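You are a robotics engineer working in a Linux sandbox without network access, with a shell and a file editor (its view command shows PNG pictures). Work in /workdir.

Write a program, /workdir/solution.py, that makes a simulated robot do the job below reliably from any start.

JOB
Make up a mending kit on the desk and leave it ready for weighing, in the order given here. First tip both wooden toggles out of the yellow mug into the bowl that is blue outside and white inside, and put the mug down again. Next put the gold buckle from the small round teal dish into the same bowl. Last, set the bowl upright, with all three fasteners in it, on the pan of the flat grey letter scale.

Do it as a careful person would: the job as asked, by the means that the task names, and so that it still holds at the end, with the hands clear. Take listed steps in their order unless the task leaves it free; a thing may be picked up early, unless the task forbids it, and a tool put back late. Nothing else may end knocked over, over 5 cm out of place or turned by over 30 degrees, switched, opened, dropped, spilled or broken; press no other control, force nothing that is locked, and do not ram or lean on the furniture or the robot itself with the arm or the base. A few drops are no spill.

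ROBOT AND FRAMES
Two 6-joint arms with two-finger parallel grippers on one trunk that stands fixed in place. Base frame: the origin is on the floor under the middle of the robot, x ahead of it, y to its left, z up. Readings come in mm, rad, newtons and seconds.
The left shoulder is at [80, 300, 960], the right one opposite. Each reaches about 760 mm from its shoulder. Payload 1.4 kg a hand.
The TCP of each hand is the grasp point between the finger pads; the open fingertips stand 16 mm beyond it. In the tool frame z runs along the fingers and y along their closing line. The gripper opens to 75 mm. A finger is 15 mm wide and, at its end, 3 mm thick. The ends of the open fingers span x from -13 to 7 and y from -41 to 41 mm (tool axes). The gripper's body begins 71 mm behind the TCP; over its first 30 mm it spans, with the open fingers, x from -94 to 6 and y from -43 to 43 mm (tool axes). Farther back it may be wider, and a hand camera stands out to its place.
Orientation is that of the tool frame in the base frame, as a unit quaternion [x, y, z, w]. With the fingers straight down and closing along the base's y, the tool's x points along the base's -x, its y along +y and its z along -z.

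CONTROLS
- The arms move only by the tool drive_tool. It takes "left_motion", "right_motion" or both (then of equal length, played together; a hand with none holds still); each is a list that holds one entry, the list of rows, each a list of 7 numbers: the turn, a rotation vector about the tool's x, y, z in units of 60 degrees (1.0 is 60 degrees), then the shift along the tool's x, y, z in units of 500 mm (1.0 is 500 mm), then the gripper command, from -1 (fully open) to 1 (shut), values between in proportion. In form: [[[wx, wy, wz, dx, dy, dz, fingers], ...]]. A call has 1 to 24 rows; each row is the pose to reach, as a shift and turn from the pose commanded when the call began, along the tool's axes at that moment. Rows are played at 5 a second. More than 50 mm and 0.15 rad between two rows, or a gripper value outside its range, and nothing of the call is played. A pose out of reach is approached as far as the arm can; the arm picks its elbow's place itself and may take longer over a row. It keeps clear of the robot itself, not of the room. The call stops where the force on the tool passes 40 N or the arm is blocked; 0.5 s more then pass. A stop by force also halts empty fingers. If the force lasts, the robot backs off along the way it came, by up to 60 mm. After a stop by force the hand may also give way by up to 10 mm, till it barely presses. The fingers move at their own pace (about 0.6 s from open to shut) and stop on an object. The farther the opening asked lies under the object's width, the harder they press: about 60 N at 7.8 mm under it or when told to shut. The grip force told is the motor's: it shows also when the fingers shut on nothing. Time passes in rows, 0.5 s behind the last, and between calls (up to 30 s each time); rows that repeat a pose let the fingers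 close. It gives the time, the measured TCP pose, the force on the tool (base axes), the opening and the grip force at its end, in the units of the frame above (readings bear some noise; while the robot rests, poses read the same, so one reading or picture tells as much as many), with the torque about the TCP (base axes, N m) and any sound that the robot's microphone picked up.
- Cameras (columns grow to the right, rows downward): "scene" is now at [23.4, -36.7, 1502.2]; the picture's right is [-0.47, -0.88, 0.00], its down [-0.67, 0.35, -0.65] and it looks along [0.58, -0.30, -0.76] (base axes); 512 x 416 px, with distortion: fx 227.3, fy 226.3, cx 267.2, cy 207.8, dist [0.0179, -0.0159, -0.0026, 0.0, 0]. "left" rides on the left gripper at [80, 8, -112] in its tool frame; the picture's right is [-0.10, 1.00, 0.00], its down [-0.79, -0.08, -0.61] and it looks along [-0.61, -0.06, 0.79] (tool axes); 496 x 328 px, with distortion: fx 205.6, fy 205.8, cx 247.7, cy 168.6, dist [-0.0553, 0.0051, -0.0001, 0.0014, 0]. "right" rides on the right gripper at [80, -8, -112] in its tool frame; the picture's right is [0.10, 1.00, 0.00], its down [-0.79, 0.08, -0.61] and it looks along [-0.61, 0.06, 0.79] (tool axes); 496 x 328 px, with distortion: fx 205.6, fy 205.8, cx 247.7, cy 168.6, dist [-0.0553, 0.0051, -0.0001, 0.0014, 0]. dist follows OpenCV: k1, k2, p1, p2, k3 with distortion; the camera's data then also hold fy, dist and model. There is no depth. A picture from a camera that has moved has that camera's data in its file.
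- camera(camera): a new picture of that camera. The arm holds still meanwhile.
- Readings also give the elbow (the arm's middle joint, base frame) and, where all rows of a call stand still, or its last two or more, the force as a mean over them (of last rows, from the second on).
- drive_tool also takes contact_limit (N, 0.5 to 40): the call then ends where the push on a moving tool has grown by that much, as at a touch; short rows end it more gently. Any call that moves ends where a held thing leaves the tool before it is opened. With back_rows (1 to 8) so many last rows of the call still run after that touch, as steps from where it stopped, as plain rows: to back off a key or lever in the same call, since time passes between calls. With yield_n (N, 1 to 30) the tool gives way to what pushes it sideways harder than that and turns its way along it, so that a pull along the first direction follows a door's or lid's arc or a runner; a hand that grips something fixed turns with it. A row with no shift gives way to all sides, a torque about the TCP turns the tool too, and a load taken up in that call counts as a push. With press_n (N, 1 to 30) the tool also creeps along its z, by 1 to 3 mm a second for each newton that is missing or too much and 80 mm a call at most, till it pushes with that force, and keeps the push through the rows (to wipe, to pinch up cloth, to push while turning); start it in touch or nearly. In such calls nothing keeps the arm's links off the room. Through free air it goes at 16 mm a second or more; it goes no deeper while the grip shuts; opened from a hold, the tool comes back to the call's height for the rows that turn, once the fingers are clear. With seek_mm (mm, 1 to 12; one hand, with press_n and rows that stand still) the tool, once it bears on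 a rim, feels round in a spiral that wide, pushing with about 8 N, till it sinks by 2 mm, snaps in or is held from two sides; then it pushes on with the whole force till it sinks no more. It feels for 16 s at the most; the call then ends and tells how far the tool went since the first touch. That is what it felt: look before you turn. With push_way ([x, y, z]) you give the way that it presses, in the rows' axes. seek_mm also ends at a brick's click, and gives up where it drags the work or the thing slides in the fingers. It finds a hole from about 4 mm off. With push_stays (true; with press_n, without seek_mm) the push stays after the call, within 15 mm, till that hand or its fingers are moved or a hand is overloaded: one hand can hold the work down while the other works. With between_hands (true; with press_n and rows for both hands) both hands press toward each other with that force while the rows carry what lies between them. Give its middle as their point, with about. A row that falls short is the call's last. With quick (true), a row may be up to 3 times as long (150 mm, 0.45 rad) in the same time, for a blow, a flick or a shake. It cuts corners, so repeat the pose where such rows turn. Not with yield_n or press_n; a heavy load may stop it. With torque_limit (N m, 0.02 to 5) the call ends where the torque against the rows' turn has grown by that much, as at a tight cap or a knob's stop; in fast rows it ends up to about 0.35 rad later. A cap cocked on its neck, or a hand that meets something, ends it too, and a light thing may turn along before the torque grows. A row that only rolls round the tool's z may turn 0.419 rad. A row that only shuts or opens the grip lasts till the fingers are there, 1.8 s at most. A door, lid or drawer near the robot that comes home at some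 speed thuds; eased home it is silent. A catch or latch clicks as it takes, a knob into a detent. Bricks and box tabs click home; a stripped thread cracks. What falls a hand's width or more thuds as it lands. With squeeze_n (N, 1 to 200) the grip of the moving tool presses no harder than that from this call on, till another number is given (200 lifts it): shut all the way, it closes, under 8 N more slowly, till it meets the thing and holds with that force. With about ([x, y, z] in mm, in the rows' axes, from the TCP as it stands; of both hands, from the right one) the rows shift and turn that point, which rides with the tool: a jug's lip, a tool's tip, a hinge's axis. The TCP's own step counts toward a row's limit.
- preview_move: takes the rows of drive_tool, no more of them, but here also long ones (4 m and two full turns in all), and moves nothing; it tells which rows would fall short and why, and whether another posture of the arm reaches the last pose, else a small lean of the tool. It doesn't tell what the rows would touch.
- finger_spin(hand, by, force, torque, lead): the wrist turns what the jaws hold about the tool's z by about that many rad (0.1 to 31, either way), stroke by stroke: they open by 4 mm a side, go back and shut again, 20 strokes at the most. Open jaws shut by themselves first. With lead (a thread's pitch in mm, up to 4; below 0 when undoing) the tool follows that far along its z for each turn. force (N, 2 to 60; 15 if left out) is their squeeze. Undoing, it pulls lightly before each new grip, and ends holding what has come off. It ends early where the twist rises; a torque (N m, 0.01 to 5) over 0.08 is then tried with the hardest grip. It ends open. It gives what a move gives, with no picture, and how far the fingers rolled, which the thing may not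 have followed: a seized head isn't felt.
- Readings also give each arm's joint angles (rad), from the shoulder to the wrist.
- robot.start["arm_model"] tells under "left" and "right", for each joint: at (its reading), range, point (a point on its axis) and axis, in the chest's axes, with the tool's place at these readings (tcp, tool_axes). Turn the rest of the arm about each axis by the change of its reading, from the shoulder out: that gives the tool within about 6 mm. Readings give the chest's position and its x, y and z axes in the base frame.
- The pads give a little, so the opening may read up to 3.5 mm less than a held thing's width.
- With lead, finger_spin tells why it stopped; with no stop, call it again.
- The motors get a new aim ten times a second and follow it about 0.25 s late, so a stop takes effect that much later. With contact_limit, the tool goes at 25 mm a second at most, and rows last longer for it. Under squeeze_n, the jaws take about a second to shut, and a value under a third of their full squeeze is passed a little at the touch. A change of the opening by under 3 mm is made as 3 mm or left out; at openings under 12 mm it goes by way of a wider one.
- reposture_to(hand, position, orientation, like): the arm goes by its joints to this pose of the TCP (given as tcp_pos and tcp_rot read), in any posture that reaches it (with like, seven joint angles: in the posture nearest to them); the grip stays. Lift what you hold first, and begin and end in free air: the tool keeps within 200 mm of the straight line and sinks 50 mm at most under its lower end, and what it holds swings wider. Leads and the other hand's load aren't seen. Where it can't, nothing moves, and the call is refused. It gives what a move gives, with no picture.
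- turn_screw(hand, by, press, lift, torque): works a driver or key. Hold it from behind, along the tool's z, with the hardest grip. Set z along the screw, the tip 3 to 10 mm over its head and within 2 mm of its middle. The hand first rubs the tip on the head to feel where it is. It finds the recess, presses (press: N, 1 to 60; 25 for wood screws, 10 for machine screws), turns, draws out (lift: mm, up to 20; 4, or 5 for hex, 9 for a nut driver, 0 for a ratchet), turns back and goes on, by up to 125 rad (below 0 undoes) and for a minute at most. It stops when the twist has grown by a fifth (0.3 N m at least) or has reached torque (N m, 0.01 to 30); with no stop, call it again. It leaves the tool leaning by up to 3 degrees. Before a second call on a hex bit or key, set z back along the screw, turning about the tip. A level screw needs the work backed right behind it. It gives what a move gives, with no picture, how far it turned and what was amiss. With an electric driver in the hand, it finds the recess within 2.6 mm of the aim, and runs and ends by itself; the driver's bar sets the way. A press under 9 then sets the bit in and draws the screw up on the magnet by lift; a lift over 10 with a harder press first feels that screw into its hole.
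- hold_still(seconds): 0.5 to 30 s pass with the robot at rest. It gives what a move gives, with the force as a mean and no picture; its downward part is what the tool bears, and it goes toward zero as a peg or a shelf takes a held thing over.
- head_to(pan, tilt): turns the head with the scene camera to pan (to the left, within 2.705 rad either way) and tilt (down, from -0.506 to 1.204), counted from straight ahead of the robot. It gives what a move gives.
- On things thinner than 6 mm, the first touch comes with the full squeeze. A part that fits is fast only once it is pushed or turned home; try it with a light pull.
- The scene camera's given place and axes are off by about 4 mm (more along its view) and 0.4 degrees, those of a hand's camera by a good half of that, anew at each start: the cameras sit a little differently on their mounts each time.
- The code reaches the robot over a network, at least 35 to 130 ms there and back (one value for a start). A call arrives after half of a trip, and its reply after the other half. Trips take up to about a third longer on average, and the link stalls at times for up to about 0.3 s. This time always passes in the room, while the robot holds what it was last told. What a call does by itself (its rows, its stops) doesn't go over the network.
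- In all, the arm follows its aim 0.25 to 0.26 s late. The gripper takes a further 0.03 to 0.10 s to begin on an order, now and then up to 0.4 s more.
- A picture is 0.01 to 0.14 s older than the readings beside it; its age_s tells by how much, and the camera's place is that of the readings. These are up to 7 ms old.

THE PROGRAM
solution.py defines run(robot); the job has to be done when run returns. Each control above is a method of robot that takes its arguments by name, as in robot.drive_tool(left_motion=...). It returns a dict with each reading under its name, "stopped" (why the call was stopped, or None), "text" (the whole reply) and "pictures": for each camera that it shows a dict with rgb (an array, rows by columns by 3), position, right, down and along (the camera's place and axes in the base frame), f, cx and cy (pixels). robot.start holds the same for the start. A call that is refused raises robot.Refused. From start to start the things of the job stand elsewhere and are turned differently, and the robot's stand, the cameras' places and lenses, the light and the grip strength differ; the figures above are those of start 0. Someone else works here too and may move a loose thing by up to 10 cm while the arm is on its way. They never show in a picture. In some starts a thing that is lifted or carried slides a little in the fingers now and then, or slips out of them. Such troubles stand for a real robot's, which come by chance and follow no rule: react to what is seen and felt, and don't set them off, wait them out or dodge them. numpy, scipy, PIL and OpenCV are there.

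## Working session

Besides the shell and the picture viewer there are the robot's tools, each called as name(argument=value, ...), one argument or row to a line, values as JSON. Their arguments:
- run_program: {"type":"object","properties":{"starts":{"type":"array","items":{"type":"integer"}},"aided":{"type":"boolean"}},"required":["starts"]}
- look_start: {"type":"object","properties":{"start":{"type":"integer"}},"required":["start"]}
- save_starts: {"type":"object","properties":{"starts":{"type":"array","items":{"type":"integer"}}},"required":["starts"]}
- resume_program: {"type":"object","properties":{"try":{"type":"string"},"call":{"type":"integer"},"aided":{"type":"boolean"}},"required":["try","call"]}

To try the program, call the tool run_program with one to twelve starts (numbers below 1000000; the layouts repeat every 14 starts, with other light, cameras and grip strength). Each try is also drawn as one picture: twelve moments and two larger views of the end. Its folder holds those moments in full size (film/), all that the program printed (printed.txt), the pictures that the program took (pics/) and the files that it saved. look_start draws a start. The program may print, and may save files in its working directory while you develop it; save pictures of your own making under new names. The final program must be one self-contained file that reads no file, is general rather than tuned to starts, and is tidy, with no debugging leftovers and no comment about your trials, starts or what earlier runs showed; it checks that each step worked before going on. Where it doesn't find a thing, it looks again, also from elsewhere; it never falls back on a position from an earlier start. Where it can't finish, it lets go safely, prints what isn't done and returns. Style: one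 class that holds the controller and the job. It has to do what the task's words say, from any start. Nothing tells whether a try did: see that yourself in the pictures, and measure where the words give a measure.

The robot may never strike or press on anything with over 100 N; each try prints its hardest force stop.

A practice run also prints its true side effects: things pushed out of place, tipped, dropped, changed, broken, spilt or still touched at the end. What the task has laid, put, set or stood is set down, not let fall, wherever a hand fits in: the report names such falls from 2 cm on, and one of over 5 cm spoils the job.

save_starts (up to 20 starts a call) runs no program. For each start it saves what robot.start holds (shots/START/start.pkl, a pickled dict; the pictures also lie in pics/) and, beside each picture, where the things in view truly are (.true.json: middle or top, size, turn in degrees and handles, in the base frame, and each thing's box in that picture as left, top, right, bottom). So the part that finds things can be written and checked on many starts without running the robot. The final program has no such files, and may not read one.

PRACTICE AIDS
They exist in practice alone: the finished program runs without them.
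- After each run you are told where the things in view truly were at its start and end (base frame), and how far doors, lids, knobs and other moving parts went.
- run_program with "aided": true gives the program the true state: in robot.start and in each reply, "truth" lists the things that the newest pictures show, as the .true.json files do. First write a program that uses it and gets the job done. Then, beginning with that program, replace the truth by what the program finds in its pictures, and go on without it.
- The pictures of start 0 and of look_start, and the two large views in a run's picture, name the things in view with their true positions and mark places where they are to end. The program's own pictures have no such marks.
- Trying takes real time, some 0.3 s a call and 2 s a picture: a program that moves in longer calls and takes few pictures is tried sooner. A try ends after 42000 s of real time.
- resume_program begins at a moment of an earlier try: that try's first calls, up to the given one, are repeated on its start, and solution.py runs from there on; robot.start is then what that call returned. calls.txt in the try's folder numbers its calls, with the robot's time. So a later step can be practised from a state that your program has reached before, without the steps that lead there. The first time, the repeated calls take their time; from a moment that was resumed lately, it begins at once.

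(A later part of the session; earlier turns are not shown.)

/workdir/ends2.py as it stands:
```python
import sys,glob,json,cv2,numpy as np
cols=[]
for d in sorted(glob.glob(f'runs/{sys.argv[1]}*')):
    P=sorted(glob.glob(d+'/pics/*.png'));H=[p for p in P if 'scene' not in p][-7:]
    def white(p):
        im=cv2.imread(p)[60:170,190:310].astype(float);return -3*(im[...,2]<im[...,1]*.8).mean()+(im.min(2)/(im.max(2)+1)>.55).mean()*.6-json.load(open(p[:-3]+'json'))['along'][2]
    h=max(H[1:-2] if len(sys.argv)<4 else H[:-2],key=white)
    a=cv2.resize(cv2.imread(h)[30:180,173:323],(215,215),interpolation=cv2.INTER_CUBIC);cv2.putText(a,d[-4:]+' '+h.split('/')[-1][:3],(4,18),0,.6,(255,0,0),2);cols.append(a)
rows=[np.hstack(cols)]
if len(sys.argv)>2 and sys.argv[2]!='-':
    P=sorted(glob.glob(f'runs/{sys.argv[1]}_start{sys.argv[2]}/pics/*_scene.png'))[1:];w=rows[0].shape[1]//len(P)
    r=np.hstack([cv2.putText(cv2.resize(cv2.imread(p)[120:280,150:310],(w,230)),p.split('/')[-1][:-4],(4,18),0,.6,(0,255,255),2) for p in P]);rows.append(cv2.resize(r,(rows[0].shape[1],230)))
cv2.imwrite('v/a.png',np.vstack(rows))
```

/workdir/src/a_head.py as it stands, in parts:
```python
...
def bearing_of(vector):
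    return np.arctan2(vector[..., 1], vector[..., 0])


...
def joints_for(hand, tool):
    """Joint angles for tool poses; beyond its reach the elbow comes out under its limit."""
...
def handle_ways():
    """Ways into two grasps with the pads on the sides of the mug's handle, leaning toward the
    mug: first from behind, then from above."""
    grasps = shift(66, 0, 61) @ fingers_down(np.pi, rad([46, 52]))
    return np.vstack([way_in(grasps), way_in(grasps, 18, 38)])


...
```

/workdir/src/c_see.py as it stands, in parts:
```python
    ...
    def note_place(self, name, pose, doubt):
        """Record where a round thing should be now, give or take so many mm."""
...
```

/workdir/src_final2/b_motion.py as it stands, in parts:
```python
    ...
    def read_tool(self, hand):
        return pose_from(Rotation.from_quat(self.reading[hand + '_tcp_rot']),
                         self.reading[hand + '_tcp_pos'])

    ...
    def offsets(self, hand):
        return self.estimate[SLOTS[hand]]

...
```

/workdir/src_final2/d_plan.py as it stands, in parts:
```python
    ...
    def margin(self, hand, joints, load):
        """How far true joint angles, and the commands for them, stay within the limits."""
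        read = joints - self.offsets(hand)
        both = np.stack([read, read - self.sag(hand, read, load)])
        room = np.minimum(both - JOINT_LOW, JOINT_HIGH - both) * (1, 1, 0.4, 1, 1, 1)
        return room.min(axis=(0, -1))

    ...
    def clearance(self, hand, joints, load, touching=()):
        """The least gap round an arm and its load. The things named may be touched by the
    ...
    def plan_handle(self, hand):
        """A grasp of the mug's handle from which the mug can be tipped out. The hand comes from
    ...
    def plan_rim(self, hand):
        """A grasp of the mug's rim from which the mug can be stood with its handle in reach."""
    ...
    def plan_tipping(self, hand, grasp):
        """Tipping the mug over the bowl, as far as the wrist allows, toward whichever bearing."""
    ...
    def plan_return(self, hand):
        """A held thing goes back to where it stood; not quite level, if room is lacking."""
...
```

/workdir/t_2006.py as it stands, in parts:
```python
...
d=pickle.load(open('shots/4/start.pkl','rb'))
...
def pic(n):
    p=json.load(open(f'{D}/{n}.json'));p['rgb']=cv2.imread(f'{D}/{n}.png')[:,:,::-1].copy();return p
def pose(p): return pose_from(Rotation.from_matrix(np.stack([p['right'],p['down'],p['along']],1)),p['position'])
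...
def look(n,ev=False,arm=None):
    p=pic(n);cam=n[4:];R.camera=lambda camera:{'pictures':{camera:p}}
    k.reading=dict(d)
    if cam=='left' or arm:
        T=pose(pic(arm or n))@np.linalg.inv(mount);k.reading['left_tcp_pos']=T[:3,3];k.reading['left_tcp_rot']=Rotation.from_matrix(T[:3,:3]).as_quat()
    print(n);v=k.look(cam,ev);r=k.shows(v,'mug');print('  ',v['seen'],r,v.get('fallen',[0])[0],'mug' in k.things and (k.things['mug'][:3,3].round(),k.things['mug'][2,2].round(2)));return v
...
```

run_program(
  starts=[2019,2020,2021,2022,2023,2024,2025],
)

```text
start 2019: the program ran to its end; ended at 161 s after 96 calls; force stops 0; side effects: none; picture: runs/048_start2019/film.png
truly, at the start (base frame, mm): mug middle [542.0, -210.0, 807.0], turned -177.0 degrees; cereal bowl middle [505.0, -16.0, 794.0], turned 137.0 degrees; belt buckle middle [536.0, 190.0, 766.0], turned -177.0 degrees; letter scale pan top [765.0, -115.0, 778.0], turned -177.0 degrees; trinket dish middle [536.0, 190.0, 771.0], turned -177.0 degrees; thread spool middle [697.0, 350.0, 787.0], turned -134.0 degrees; sewing machine switch middle [730.0, 337.0, 795.0], turned to -0.0 degrees (shut 0.0, open 20.0); sewing speed dial middle [741.0, 369.0, 875.0], turned to 0.0 degrees (shut 0.0, open 70.0); stitch selector middle [741.0, 369.0, 965.0], turned to 0.0 degrees (shut 0.0, open 70.0); ink pad middle [582.0, -589.0, 766.0], turned -87.0 degrees; rubber stamp middle [662.0, -584.0, 794.0], turned -87.0 degrees; flat battery middle [754.0, -453.0, 766.0], turned -173.0 degrees; battery charger middle [784.0, -357.0, 776.0], turned -87.0 degrees; flat battery middle [756.0, -481.0, 766.0], turned 178.0 degrees; charger contact 1 middle [811.0, -322.0, 790.0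], slid to -0.0 (shut 0.0, open 4.0); charger contact 2 middle [813.0, -344.0, 790.0], slid to -0.0 (shut 0.0, open 4.0)
truly, at the end (base frame, mm): mug middle [547.0, -213.0, 807.0], turned -175.0 degrees; cereal bowl middle [761.0, -125.0, 812.0], turned 96.0 degrees; wooden toggle middle [770.0, -112.0, 791.0], turned -177.0 degrees; wooden toggle middle [756.0, -146.0, 791.0], turned -176.0 degrees; belt buckle middle [764.0, -131.0, 794.0], turned -8.0 degrees; letter scale pan top [765.0, -115.0, 778.0], turned -177.0 degrees; trinket dish middle [536.0, 190.0, 771.0], turned -177.0 degrees; thread spool middle [697.0, 350.0, 787.0], turned -134.0 degrees; sewing machine switch middle [730.0, 337.0, 795.0], turned to -0.0 degrees (shut 0.0, open 20.0); empty bobbin middle [687.0, 429.0, 766.0], turned -177.0 degrees; sewing speed dial middle [741.0, 369.0, 875.0], turned to 0.0 degrees (shut 0.0, open 70.0); stitch selector middle [741.0, 369.0, 965.0], turned to 0.0 degrees (shut 0.0, open 70.0); ink pad middle [582.0, -589.0, 766.0], turned -87.0 degrees; letter scale middle [764.0, -97.0, 769.0], turned -177.0 degrees; battery charger middle [784.0, -357.0, 776.0], turned -87.0 degrees; rubber stamp middle [662.0, -584.0, 794.0], turned -87.0 degrees
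truly, parts that move: sewing machine switch turns from 0 (shut) to 20 (open) degrees: -0 at the start, -0 to -0 on the way, -0 at the end; sewing speed dial turns from 0 (shut) to 70 (open) degrees: 0 at the start, 0 to 0 on the way, 0 at the end; stitch selector turns from 0 (shut) to 70 (open) degrees: 0 at the start, 0 to 0 on the way, 0 at the end; charger contact 1 slides from 0 (shut) to 4 (open) mm: -0 at the start, -0 to -0 on the way, -0 at the end; charger contact 2 slides from 0 (shut) to 4 (open) mm: -0 at the start, -0 to -0 on the way, -0 at the end; handwheel turns from 0 (shut) to 360 (open) degrees: -0 at the start, -0 to -0 on the way, -0 at the end; charger contact 3 slides from 0 (shut) to 4 (open) mm: -0 at the start, -0 to -0 on the way, -0 at the end; charger contact 4 slides from 0 (shut) to 4 (open) mm: -0 at the start, -0 to -0 on the way, -0 at the end
The mending kit stands on the scale.

start 2020: the program ran to its end; ended at 305 s after 187 calls; force stops 0; side effects: none; picture: runs/048_start2020/film.png
truly, at the start (base frame, mm): mug middle [669.0, 262.0, 807.0], turned -89.0 degrees; cereal bowl middle [490.0, 250.0, 794.0], turned 135.0 degrees; belt buckle middle [268.0, 271.0, 766.0], turned -89.0 degrees; letter scale pan top [581.0, 488.0, 778.0], turned -89.0 degrees; trinket dish middle [268.0, 271.0, 771.0], turned -89.0 degrees; stitch selector middle [97.0, 483.0, 965.0], turned to 0.0 degrees (shut 0.0, open 70.0); handwheel middle [164.0, 559.0, 975.0], turned to -0.0 degrees (shut 0.0, open 360.0); letter scale tare button middle [479.0, 431.0, 779.0], slid to -0.0 (shut 0.0, open 2.0); sewing machine middle [-43.0, 554.0, 926.0], turned 1.0 degrees; letter scale middle [564.0, 488.0, 769.0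], turned -89.0 degrees; stapler middle [399.0, 684.0, 776.0], turned -79.0 degrees; stapler arm middle [399.0, 683.0, 801.0], turned to -0.0 degrees (shut 0.0, open 9.0)
truly, at the end (base frame, mm): mug middle [680.0, 229.0, 807.0], turned 137.0 degrees; cereal bowl middle [594.0, 482.0, 812.0], turned -155.0 degrees; wooden toggle middle [600.0, 461.0, 791.0], turned -167.0 degrees; wooden toggle middle [591.0, 473.0, 791.0], turned 7.0 degrees; belt buckle middle [598.0, 495.0, 788.0], turned 98.0 degrees; letter scale pan top [581.0, 488.0, 778.0], turned -89.0 degrees; trinket dish middle [267.0, 271.0, 771.0], turned -89.0 degrees; sewing speed dial middle [97.0, 483.0, 875.0], turned to 0.0 degrees (shut 0.0, open 70.0); handwheel middle [164.0, 559.0, 975.0], turned to -0.0 degrees (shut 0.0, open 360.0); letter scale middle [564.0, 488.0, 769.0], turned -89.0 degrees; stapler middle [399.0, 684.0, 776.0], turned -79.0 degrees; stapler arm middle [399.0, 683.0, 801.0], turned to -0.0 degrees (shut 0.0, open 9.0); sewing machine middle [-43.0, 554.0, 926.0], turned 1.0 degrees
truly, parts that move: stitch selector turns from 0 (shut) to 70 (open) degrees: 0 at the start, 0 to 0 on the way, 0 at the end; handwheel turns from 0 (shut) to 360 (open) degrees: -0 at the start, -0 to -0 on the way, -0 at the end; letter scale tare button slides from 0 (shut) to 2 (open) mm: -0 at the start, -0 to -0 on the way, -0 at the end; stapler arm turns from 0 (shut) to 9 (open) degrees: -0 at the start, -0 to -0 on the way, -0 at the end; charger contact 1 slides from 0 (shut) to 4 (open) mm: -0 at the start, -0 to -0 on the way, -0 at the end; charger contact 2 slides from 0 (shut) to 4 (open) mm: -0 at the start, -0 to -0 on the way, -0 at the end; charger contact 3 slides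 from 0 (shut) to 4 (open) mm: -0 at the start, -0 to -0 on the way, -0 at the end; paper chest top drawer slides from 0 (shut) to 472 (open) mm: 0 at the start, 0 to 0 on the way, 0 at the end
The mending kit stands on the scale.

start 2021: the program ran to its end; ended at 143 s after 92 calls; force stops 0; side effects: none; picture: runs/048_start2021/film.png
truly, at the start (base frame, mm): mug middle [622.0, -290.0, 807.0], turned -140.0 degrees; cereal bowl middle [472.0, -142.0, 794.0], turned -95.0 degrees; belt buckle middle [379.0, 28.0, 766.0], turned -140.0 degrees; letter scale pan top [744.0, -81.0, 778.0], turned -140.0 degrees; sewing speed dial middle [436.0, 294.0, 875.0], turned to 0.0 degrees (shut 0.0, open 70.0); empty bobbin middle [357.0, 310.0, 766.0], turned -140.0 degrees; thread spool middle [412.0, 252.0, 787.0], turned -97.0 degrees; stitch selector middle [436.0, 294.0, 965.0], turned to 0.0 degrees (shut 0.0, open 70.0); sewing machine switch middle [446.0, 261.0, 795.0], turned to -0.0 degrees (shut 0.0, open 20.0); sewing machine middle [405.0, 448.0, 926.0], turned -50.0 degrees; handwheel middle [538.0, 289.0, 975.0], turned to -0.0 degrees (shut 0.0, open 360.0); trinket dish middle [379.0, 28.0, 771.0], turned -140.0 degrees; winder spindle middle [491.0, 344.0, 1033.0], turned to 0.0 degrees (shut 0.0, open 360.0); bobbin cover middle [263.0, 505.0, 830.0], slid to 0.0 (shut 0.0, open 28.0); wound bobbin middle [271.0, 512.0, 822.0], turned -140.0 degrees; needle bar middle [295.0, 532.0, 898.0], slid to 0.3 (shut 0.0, open 22.0)
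truly, at the end (base frame, mm): mug middle [649.0, -364.0, 807.0], turned -137.0 degrees; cereal bowl middle [738.0, -82.0, 812.0], turned -111.0 degrees; belt buckle middle [753.0, -81.0, 794.0], turned 107.0 degrees; letter scale pan top [744.0, -81.0, 778.0], turned -140.0 degrees; sewing speed dial middle [436.0, 294.0, 875.0], turned to 0.0 degrees (shut 0.0, open 70.0); empty bobbin middle [357.0, 310.0, 766.0], turned -140.0 degrees; thread spool middle [412.0, 252.0, 787.0], turned -97.0 degrees; stitch selector middle [436.0, 294.0, 965.0], turned to 0.0 degrees (shut 0.0, open 70.0); sewing machine switch middle [446.0, 261.0, 795.0], turned to -0.0 degrees (shut 0.0, open 20.0); sewing machine middle [405.0, 448.0, 926.0], turned -50.0 degrees; trinket dish middle [382.0, 30.0, 771.0], turned -141.0 degrees; handwheel middle [538.0, 289.0, 975.0], turned to -0.0 degrees (shut 0.0, open 360.0); winder spindle middle [491.0, 344.0, 1033.0], turned to 0.0 degrees (shut 0.0, open 360.0); bobbin cover middle [263.0, 505.0, 830.0], slid to 0.0 (shut 0.0, open 28.0); wound bobbin middle [271.0, 512.0, 822.0], turned -140.0 degrees; needle bar middle [295.0, 532.0, 898.0], slid to 0.3 (shut 0.0, open 22.0)
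truly, parts that move: sewing speed dial turns from 0 (shut) to 70 (open) degrees: 0 at the start, 0 to 0 on the way, 0 at the end; stitch selector turns from 0 (shut) to 70 (open) degrees: 0 at the start, 0 to 0 on the way, 0 at the end; sewing machine switch turns from 0 (shut) to 20 (open) degrees: -0 at the start, -0 to -0 on the way, -0 at the end; handwheel turns from 0 (shut) to 360 (open) degrees: -0 at the start, -0 to -0 on the way, -0 at the end; winder spindle turns from 0 (shut) to 360 (open) degrees: 0 at the start, 0 to 0 on the way, 0 at the end; bobbin cover slides from 0 (shut) to 28 (open) mm: 0 at the start, 0 to 0 on the way, 0 at the end; needle bar slides from 0 (shut) to 22 (open) mm: 0.3 at the start, 0.3 to 0.3 on the way, 0.3 at the end; letter scale tare button slides from 0 (shut) to 2 (open) mm: -0 at the start, -0 to -0 on the way, -0 at the end
The mending kit stands on the scale.

start 2022: the program ran to its end; ended at 154 s after 94 calls; force stops 0; side effects: none; picture: runs/048_start2022/film.png
truly, at the start (base frame, mm): mug middle [507.0, -137.0, 807.0], turned 179.0 degrees; cereal bowl middle [488.0, 23.0, 794.0], turned -25.0 degrees; belt buckle middle [533.0, 262.0, 766.0], turned 179.0 degrees; letter scale pan top [736.0, -60.0, 778.0], turned 179.0 degrees; trinket dish middle [533.0, 262.0, 771.0], turned 179.0 degrees; ink pad middle [516.0, -518.0, 766.0], turned -91.0 degrees; rubber stamp middle [596.0, -519.0, 794.0], turned -91.0 degrees; flat battery middle [699.0, -397.0, 766.0], turned -178.0 degrees; thread spool middle [706.0, 408.0, 787.0], turned -139.0 degrees; flat battery middle [698.0, -425.0, 766.0], turned 174.0 degrees; battery charger middle [736.0, -302.0, 776.0], turned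 -91.0 degrees; sewing machine switch middle [738.0, 393.0, 795.0], turned to -0.0 degrees (shut 0.0, open 20.0); charger contact 3 middle [765.0, -314.0, 790.0], slid to -0.0 (shut 0.0, open 4.0); charger contact 2 middle [766.0, -292.0, 790.0], slid to -0.0 (shut 0.0, open 4.0); charger contact 4 middle [765.0, -336.0, 790.0], slid to -0.0 (shut 0.0, open 4.0); charger contact 1 middle [766.0, -270.0, 790.0], slid to -0.0 (shut 0.0, open 4.0)
truly, at the end (base frame, mm): mug middle [511.0, -136.0, 807.0], turned 176.0 degrees; cereal bowl middle [733.0, -56.0, 812.0], turned -57.0 degrees; wooden toggle middle [720.0, -66.0, 791.0], turned 115.0 degrees; wooden toggle middle [745.0, -57.0, 791.0], turned -32.0 degrees; belt buckle middle [741.0, -73.0, 799.0], turned -154.0 degrees; letter scale pan top [736.0, -60.0, 778.0], turned 179.0 degrees; trinket dish middle [534.0, 262.0, 771.0], turned 179.0 degrees; ink pad middle [516.0, -518.0, 766.0], turned -91.0 degrees; rubber stamp middle [596.0, -519.0, 794.0], turned -91.0 degrees; thread spool middle [706.0, 408.0, 787.0], turned -139.0 degrees; battery charger middle [736.0, -302.0, 776.0], turned -91.0 degrees; sewing machine switch middle [738.0, 393.0, 795.0], turned to -0.0 degrees (shut 0.0, open 20.0); sewing speed dial middle [752.0, 424.0, 875.0], turned to 0.0 degrees (shut 0.0, open 70.0); empty bobbin middle [703.0, 488.0, 766.0], turned 179.0 degrees; stitch selector middle [752.0, 424.0, 965.0], turned to 0.0 degrees (shut 0.0, open 70.0); letter scale middle [737.0, -42.0, 769.0], turned 179.0 degrees
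truly, parts that move: sewing machine switch turns from 0 (shut) to 20 (open) degrees: -0 at the start, -0 to -0 on the way, -0 at the end; charger contact 3 slides from 0 (shut) to 4 (open) mm: -0 at the start, -0 to -0 on the way, -0 at the end; charger contact 2 slides from 0 (shut) to 4 (open) mm: -0 at the start, -0 to -0 on the way, -0 at the end; charger contact 4 slides from 0 (shut) to 4 (open) mm: -0 at the start, -0 to -0 on the way, -0 at the end; charger contact 1 slides from 0 (shut) to 4 (open) mm: -0 at the start, -0 to -0 on the way, -0 at the end; stitch selector turns from 0 (shut) to 70 (open) degrees: 0 at the start, 0 to 0 on the way, 0 at the end; letter scale tare button slides from 0 (shut) to 2 (open) mm: -0 at the start, -0 to -0 on the way, -0 at the end; sewing speed dial turns from 0 (shut) to 70 (open) degrees: 0 at the start, 0 to 0 on the way, 0 at the end
The mending kit stands on the scale.

start 2023: the program ran to its end; ended at 155 s after 100 calls; force stops 0; side effects: none; picture: runs/048_start2023/film.png
truly, at the start (base frame, mm): mug middle [656.0, -133.0, 807.0], turned -129.0 degrees; cereal bowl middle [461.0, 7.0, 794.0], turned -136.0 degrees; belt buckle middle [355.0, 131.0, 766.0], turned -129.0 degrees; letter scale pan top [735.0, 96.0, 778.0], turned -129.0 degrees; sewing speed dial middle [360.0, 403.0, 875.0], turned to 0.0 degrees (shut 0.0, open 70.0); sewing machine switch middle [376.0, 372.0, 795.0], turned to -0.0 degrees (shut 0.0, open 20.0); thread spool middle [345.0, 357.0, 787.0], turned -86.0 degrees; stitch selector middle [360.0, 403.0, 965.0], turned to 0.0 degrees (shut 0.0, open 70.0); handwheel middle [460.0, 418.0, 975.0], turned to -0.0 degrees (shut 0.0, open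 360.0); empty bobbin middle [279.0, 403.0, 766.0], turned -129.0 degrees; trinket dish middle [355.0, 131.0, 771.0], turned -129.0 degrees; sewing machine middle [299.0, 548.0, 926.0], turned -39.0 degrees; letter scale tare button middle [619.0, 118.0, 779.0], slid to -0.0 (shut 0.0, open 2.0); stapler middle [721.0, 363.0, 776.0], turned -119.0 degrees; stapler arm middle [720.0, 362.0, 801.0], turned to -0.0 degrees (shut 0.0, open 9.0); bobbin cover middle [149.0, 576.0, 830.0], slid to 0.0 (shut 0.0, open 28.0)
truly, at the end (base frame, mm): mug middle [660.0, -129.0, 807.0], turned -123.0 degrees; cereal bowl middle [731.0, 102.0, 812.0], turned -92.0 degrees; letter scale pan top [735.0, 96.0, 778.0], turned -129.0 degrees; sewing machine switch middle [376.0, 372.0, 795.0], turned to -0.0 degrees (shut 0.0, open 20.0); thread spool middle [345.0, 357.0, 787.0], turned -86.0 degrees; sewing speed dial middle [360.0, 403.0, 875.0], turned to 0.0 degrees (shut 0.0, open 70.0); stitch selector middle [360.0, 403.0, 965.0], turned to 0.0 degrees (shut 0.0, open 70.0); trinket dish middle [355.0, 130.0, 771.0], turned -129.0 degrees; handwheel middle [460.0, 418.0, 975.0], turned to -0.0 degrees (shut 0.0, open 360.0); empty bobbin middle [279.0, 403.0, 766.0], turned -129.0 degrees; letter scale tare button middle [619.0, 118.0, 779.0], slid to -0.0 (shut 0.0, open 2.0); sewing machine middle [299.0, 548.0, 926.0], turned -39.0 degrees; stapler middle [721.0, 363.0, 776.0], turned -119.0 degrees; stapler arm middle [720.0, 362.0, 801.0], turned to -0.0 degrees (shut 0.0, open 9.0); letter scale middle [721.0, 107.0, 769.0], turned -129.0 degrees; bobbin cover middle [149.0, 576.0, 830.0], slid to 0.0 (shut 0.0, open 28.0)
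truly, parts that move: sewing speed dial turns from 0 (shut) to 70 (open) degrees: 0 at the start, 0 to 0 on the way, 0 at the end; sewing machine switch turns from 0 (shut) to 20 (open) degrees: -0 at the start, -0 to -0 on the way, -0 at the end; stitch selector turns from 0 (shut) to 70 (open) degrees: 0 at the start, 0 to 0 on the way, 0 at the end; handwheel turns from 0 (shut) to 360 (open) degrees: -0 at the start, -0 to -0 on the way, -0 at the end; letter scale tare button slides from 0 (shut) to 2 (open) mm: -0 at the start, -0 to -0 on the way, -0 at the end; stapler arm turns from 0 (shut) to 9 (open) degrees: -0 at the start, -0 to -0 on the way, -0 at the end; bobbin cover slides from 0 (shut) to 28 (open) mm: 0 at the start, 0 to 0 on the way, 0 at the end; charger contact 1 slides from 0 (shut) to 4 (open) mm: -0 at the start, -0 to -0 on the way, -0 at the end
The mending kit stands on the scale.

start 2024: the simulator could not run this start; take another

start 2025: the program ran to its end; ended at 152 s after 95 calls; force stops 0; side effects: none; picture: runs/048_start2025/film.png
truly, at the start (base frame, mm): mug middle [646.0, -177.0, 807.0], turned -128.0 degrees; cereal bowl middle [514.0, -92.0, 794.0], turned 26.0 degrees; belt buckle middle [343.0, 85.0, 766.0], turned -128.0 degrees; letter scale pan top [722.0, 53.0, 778.0], turned -128.0 degrees; handwheel middle [445.0, 373.0, 975.0], turned to -0.0 degrees (shut 0.0, open 360.0); sewing machine switch middle [361.0, 327.0, 795.0], turned to -0.0 degrees (shut 0.0, open 20.0); sewing speed dial middle [344.0, 357.0, 875.0], turned to 0.0 degrees (shut 0.0, open 70.0); thread spool middle [330.0, 311.0, 787.0], turned -85.0 degrees; stapler arm middle [706.0, 319.0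, 801.0], turned to -0.0 degrees (shut 0.0, open 9.0); stapler middle [706.0, 320.0, 776.0], turned -118.0 degrees; sewing machine cord middle [573.0, 521.0, 775.0]; empty bobbin middle [264.0, 357.0, 766.0], turned -128.0 degrees; letter scale tare button middle [607.0, 74.0, 779.0], slid to -0.0 (shut 0.0, open 2.0); sewing machine middle [282.0, 501.0, 926.0], turned -38.0 degrees; trinket dish middle [343.0, 85.0, 771.0], turned -128.0 degrees; sewing machine plug middle [665.0, 592.0, 870.0], turned -38.0 degrees
truly, at the end (base frame, mm): mug middle [651.0, -175.0, 807.0], turned -127.0 degrees; cereal bowl middle [725.0, 47.0, 812.0], turned 71.0 degrees; wooden toggle middle [716.0, 30.0, 793.0], turned 116.0 degrees; belt buckle middle [742.0, 43.0, 790.0], turned -11.0 degrees; letter scale pan top [722.0, 53.0, 778.0], turned -128.0 degrees; sewing machine switch middle [361.0, 327.0, 795.0], turned to -0.0 degrees (shut 0.0, open 20.0); sewing speed dial middle [344.0, 357.0, 875.0], turned to 0.0 degrees (shut 0.0, open 70.0); thread spool middle [330.0, 311.0, 787.0], turned -85.0 degrees; stapler middle [706.0, 320.0, 776.0], turned -118.0 degrees; stapler arm middle [706.0, 319.0, 801.0], turned to -0.0 degrees (shut 0.0, open 9.0); trinket dish middle [345.0, 84.0, 771.0], turned -128.0 degrees; winder spindle middle [388.0, 418.0, 1033.0], turned to 0.0 degrees (shut 0.0, open 360.0); empty bobbin middle [264.0, 357.0, 766.0], turned -128.0 degrees; sewing machine cord middle [573.0, 521.0, 775.0]; letter scale middle [708.0, 64.0, 769.0], turned -128.0 degrees; sewing machine middle [282.0, 501.0, 926.0], turned -38.0 degrees
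truly, parts that move: handwheel turns from 0 (shut) to 360 (open) degrees: -0 at the start, -0 to -0 on the way, -0 at the end; sewing machine switch turns from 0 (shut) to 20 (open) degrees: -0 at the start, -0 to -0 on the way, -0 at the end; sewing speed dial turns from 0 (shut) to 70 (open) degrees: 0 at the start, 0 to 0 on the way, 0 at the end; stapler arm turns from 0 (shut) to 9 (open) degrees: -0 at the start, -0 to -0 on the way, -0 at the end; letter scale tare button slides from 0 (shut) to 2 (open) mm: -0 at the start, -0 to -0 on the way, -0 at the end; stitch selector turns from 0 (shut) to 70 (open) degrees: 0 at the start, 0 to 0 on the way, 0 at the end; winder spindle turns from 0 (shut) to 360 (open) degrees: 0 at the start, 0 to 0 on the way, 0 at the end; charger contact 1 slides from 0 (shut) to 4 (open) mm: -0 at the start, -0 to -0 on the way, -0 at the end
The mending kit stands on the scale.
```

```bash
cd /workdir; rm -rf keep2020; cp -r runs/048_start2020/pics keep2020; python3 ends2.py 048 && python3 - <<'EOF'
import cv2,glob,numpy as np
top=cv2.imread('v/a.png');ims=[]
for s,(y,x) in((2020,(130,230)),(2021,(120,170))):
  for f in sorted(glob.glob(f'runs/048_start{s}/pics/*_scene.png'))[1:]:
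    im=cv2.resize(cv2.imread(f)[y:y+150,x:x+150],(161,161),interpolation=cv2.INTER_CUBIC)
    cv2.putText(im,f'{s} '+f.split('/')[-1][:3],(2,14),0,.5,(0,255,255),1);ims.append(im)
  ims+=[ims[0]*0]*(-len(ims)%8)
g=np.vstack([np.hstack(ims[i:i+8]) for i in range(0,len(ims),8)])
cv2.imwrite('v/a.png',np.vstack([top[:,:g.shape[1]],g]))
EOF
ls keep2020/*.png | xargs -n1 basename | sed 's/.png//;s/_left//;s/_scene/s/' | tr '\n' ' '
```

```text
000 000_right 000s 001s 007 014s 015 021 028 040 043 046s 047 052 056 067 069 073s 074 079 083 087 097 099 103s 104 109 114 119s 120 136 137s 139 141 145 148s 149 165s 173 175 177s 178 184 188s 189 200s 201s 203s 205s 210 
```

View /workdir/v/a.png

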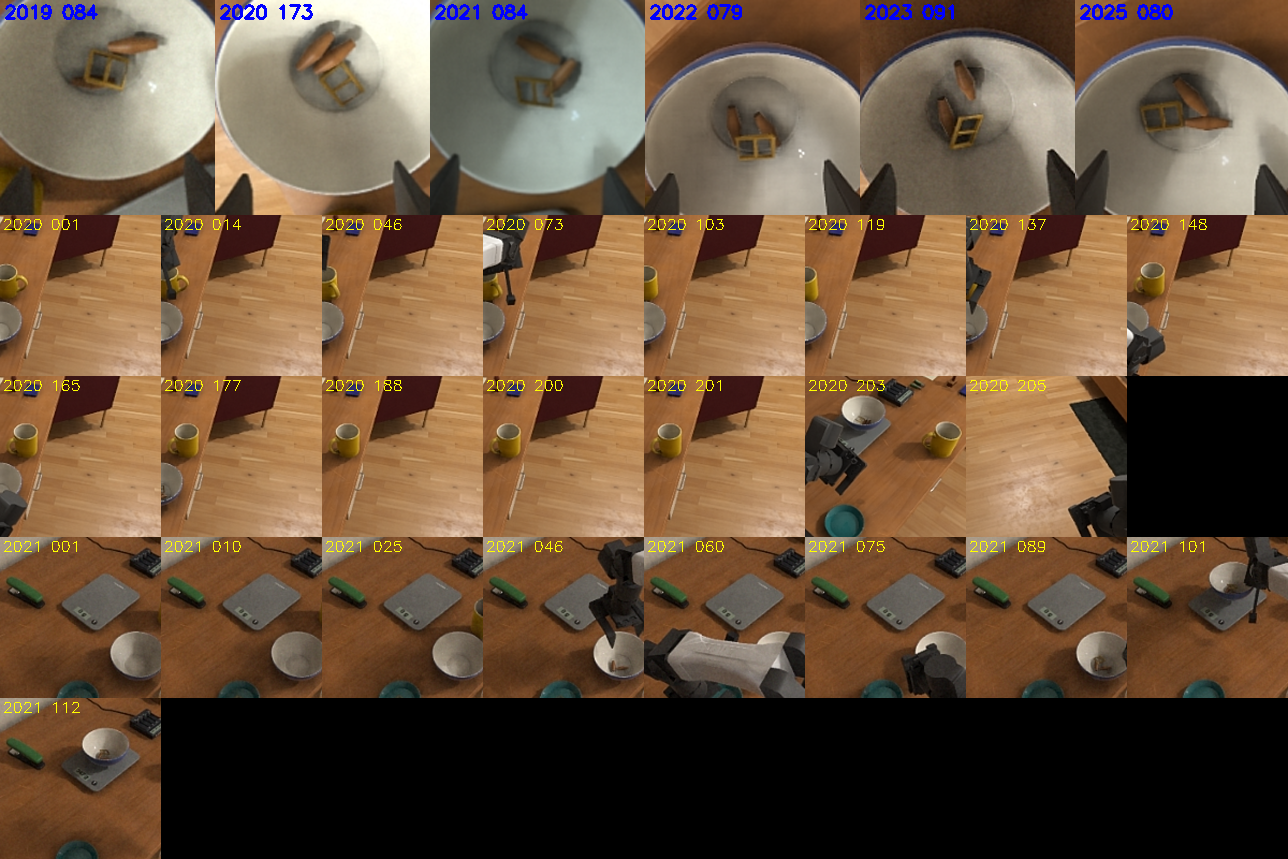

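```bash
cd /workdir && for f in $(ls runs/048_start2021/pics/*_right.json | grep -v true | sed -n 2,9p); do python3 -c "
import json;p=json.load(open('$f'));print('$f'[-14:-5],p['position'])"; done; cat > t_2020.py <<'EOF'
from t_2006 import *
import t_2006,io
p0=pic('000_left');t_2006.mount=np.linalg.solve(k.read_tool('left'),pose(d['pictures']['left']))
def L(*ns):
    for n in ns:
        with contextlib.redirect_stdout(io.StringIO()):v=look(n,True)
    m=k.things['mug'];j=joints_for('left',m@handle_ways())
    print(n,'mug',m[:2,3].round(),np.degrees(bearing_of(m[:,0])).round(),'bowl',k.things['bowl'][:2,3].round(),'off',np.degrees(k.offsets('left')).round(1),'handle %.1f'%k.plan_handle('left')[0],'tip',[round(k.plan_tipping('left',g)[0]) for g in handle_ways()[:2,-1]],'margin',np.degrees(k.margin('left',j,None)).min(1).round(),'gap',k.clearance('left',j,None,['mug']).min(1).round())
def aim():
    m=k.things['mug'].copy();c,t=k.plan_rim('left');k.held['left']=('mug',np.linalg.solve(t[-1],m))
    c,t=k.plan_return('left');p=t[-1]@k.held['left'][1];k.held['left']=None;k.note_place('mug',p,6.);k.handled={'mug'};print('   aim',p[:2,3].round(),np.degrees(bearing_of(p[:,0])).round(),'handle there %.1f'%k.plan_handle('left')[0])
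L('001_scene','007_left','015_left','021_left');aim();L('040_left');L('043_left','047_left','052_left');aim();L('067_left');L('069_left','074_left','079_left');aim();L('097_left');L('099_left')
EOF
D=keep2020 python3 t_2020.py
```

```text
005_right [466.0, -294.1, 947.9]
011_right [467.8, -450.1, 876.9]
018_right [496.5, -426.6, 832.2]
023_right [496.7, -426.3, 854.9]
026_right [519.0, -427.9, 857.5]
035_right [497.4, -430.6, 855.0]
045_right [385.7, -191.0, 989.7]
048_right [466.8, -305.5, 949.8]
021_left mug [689. 294.] -82.0 bowl [507. 260.] off [ 1.6  0.5  0.6 -4.5  1.  -1.2] handle 113.5 tip [9, 7] margin [-26. -31. -25. -30.] gap [-37. -33. -37. -33.]
   aim [674. 294.] -130.0 handle there 6.6
040_left mug [685. 293.] -122.0 bowl [507. 260.] off [ 1.8  0.   1.  -5.   1.8 -1.6] handle 112.0 tip [8, 6] margin [-5. -5. -5. -5.] gap [23. 21. 23. 21.]
052_left mug [680. 294.] -122.0 bowl [511. 256.] off [ 1.9  0.5  0.7 -5.2  2.6 -1.1] handle 112.1 tip [8, 6] margin [-4. -1. -4. -4.] gap [19. 19. 19. 19.]
   aim [680. 294.] -130.0 handle there 6.9
067_left mug [682. 295.] -114.0 bowl [512. 255.] off [ 2.   0.1  0.7 -4.4  2.7 -0.5] handle 112.2 tip [8, 6] margin [-4. -4. -4. -4.] gap [-5. -1. -5. -1.]
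079_left mug [679. 294.] -120.0 bowl [511. 258.] off [ 1.7  0.8  0.3 -5.5  3.2  2.4] handle 112.3 tip [8, 6] margin [-4. -4. -4. -4.] gap [13. 19. 13. 19.]
   aim [679. 264.] -136.0 handle there 6.6
097_left mug [685. 279.] 146.0 bowl [510. 252.] off [ 1.   0.3  0.4 -4.6  4.9  4.1] handle 5.9 tip [8, 6] margin [21. 24. 21. 24.] gap [22. 19. 22. 19.]
099_left mug [683. 281.] 144.0 bowl [511. 251.] off [ 0.9  0.2  0.1 -3.7  4.5  3.3] handle 6.0 tip [8, 6] margin [20. 23. 20. 23.] gap [24. 21. 24. 21.]
```

```bash
cd /workdir && cmp solution.py solution_final2.py && echo same && python3 -m py_compile solution.py && wc -l solution.py && grep -n -i -E "open\(|pickle|imwrite|np\.save|np\.load|truth|DEV|debug" solution.py; grep -n -E "^class |^def |^import |^from " solution.py | head -80; grep -n "print(" solution.py
```

```text
same
1637 solution.py
6:import contextlib
7:import re
9:import cv2
10:import numpy as np
11:from scipy.optimize import minimize
12:from scipy.spatial.transform import Rotation
71:def turn(axis, angle):
82:def shift(x, y, z):
90:def pose_from(rotation, position):
96:def nudged(error):
101:def rotation_vector(pose):
105:def straight_line(start, goal, longest, widest):
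113:def fingers_down(bearing, lean):
118:def way_in(tools, back=50, height=15):
123:def way_down(tools, height):
127:def cheapest(costs, choices):
132:def other_than(hand):
136:def carried(pose, points):
141:def ring(radius, height, count=24):
146:def combinations(*choices):
150:def bearing_of(vector):
154:def elevation(vector):
158:def wrapped(angle):
162:def ramp(value, zero, one):
166:def corner_distance(beside, above):
172:def arm_frames(hand, joints):
181:def tool_at(hand, joints):
185:def joints_for(hand, tool):
205:def twist(hand, tools):
210:def outline(name):
220:def wall_line(name, eye):
231:def lines_of(name, eye):
242:def handle_ways():
249:def rim_grasp(side, lean):
254:def bowl_grasp(side, lean):
260:def tipping_poses(mug, bowl, bearing, lip, rise, last, lag):
275:def resting_pose(x, y, bearing, tilt, side):
286:def upright(pose):
290:def project(view, camera, points):
304:def sample(image, pixels):
309:def paint(image, pixels, value):
315:def colour_layers(rgb):
341:def stencil(half, step, angle=0.):
348:def beyond(size, along, across):
353:def share(layer, free, shape, doubt=0.12):
361:def peak(score):
365:class MendingKit:
1636:def run(robot):
1612:                print(f'Trouble: {trouble}')
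1629:            print(f'Trouble: {trouble}')
1631:            print('Not done: ' + '; '.join(step[0] for step in steps))
1633:            print('The mending kit stands on the scale.')
```

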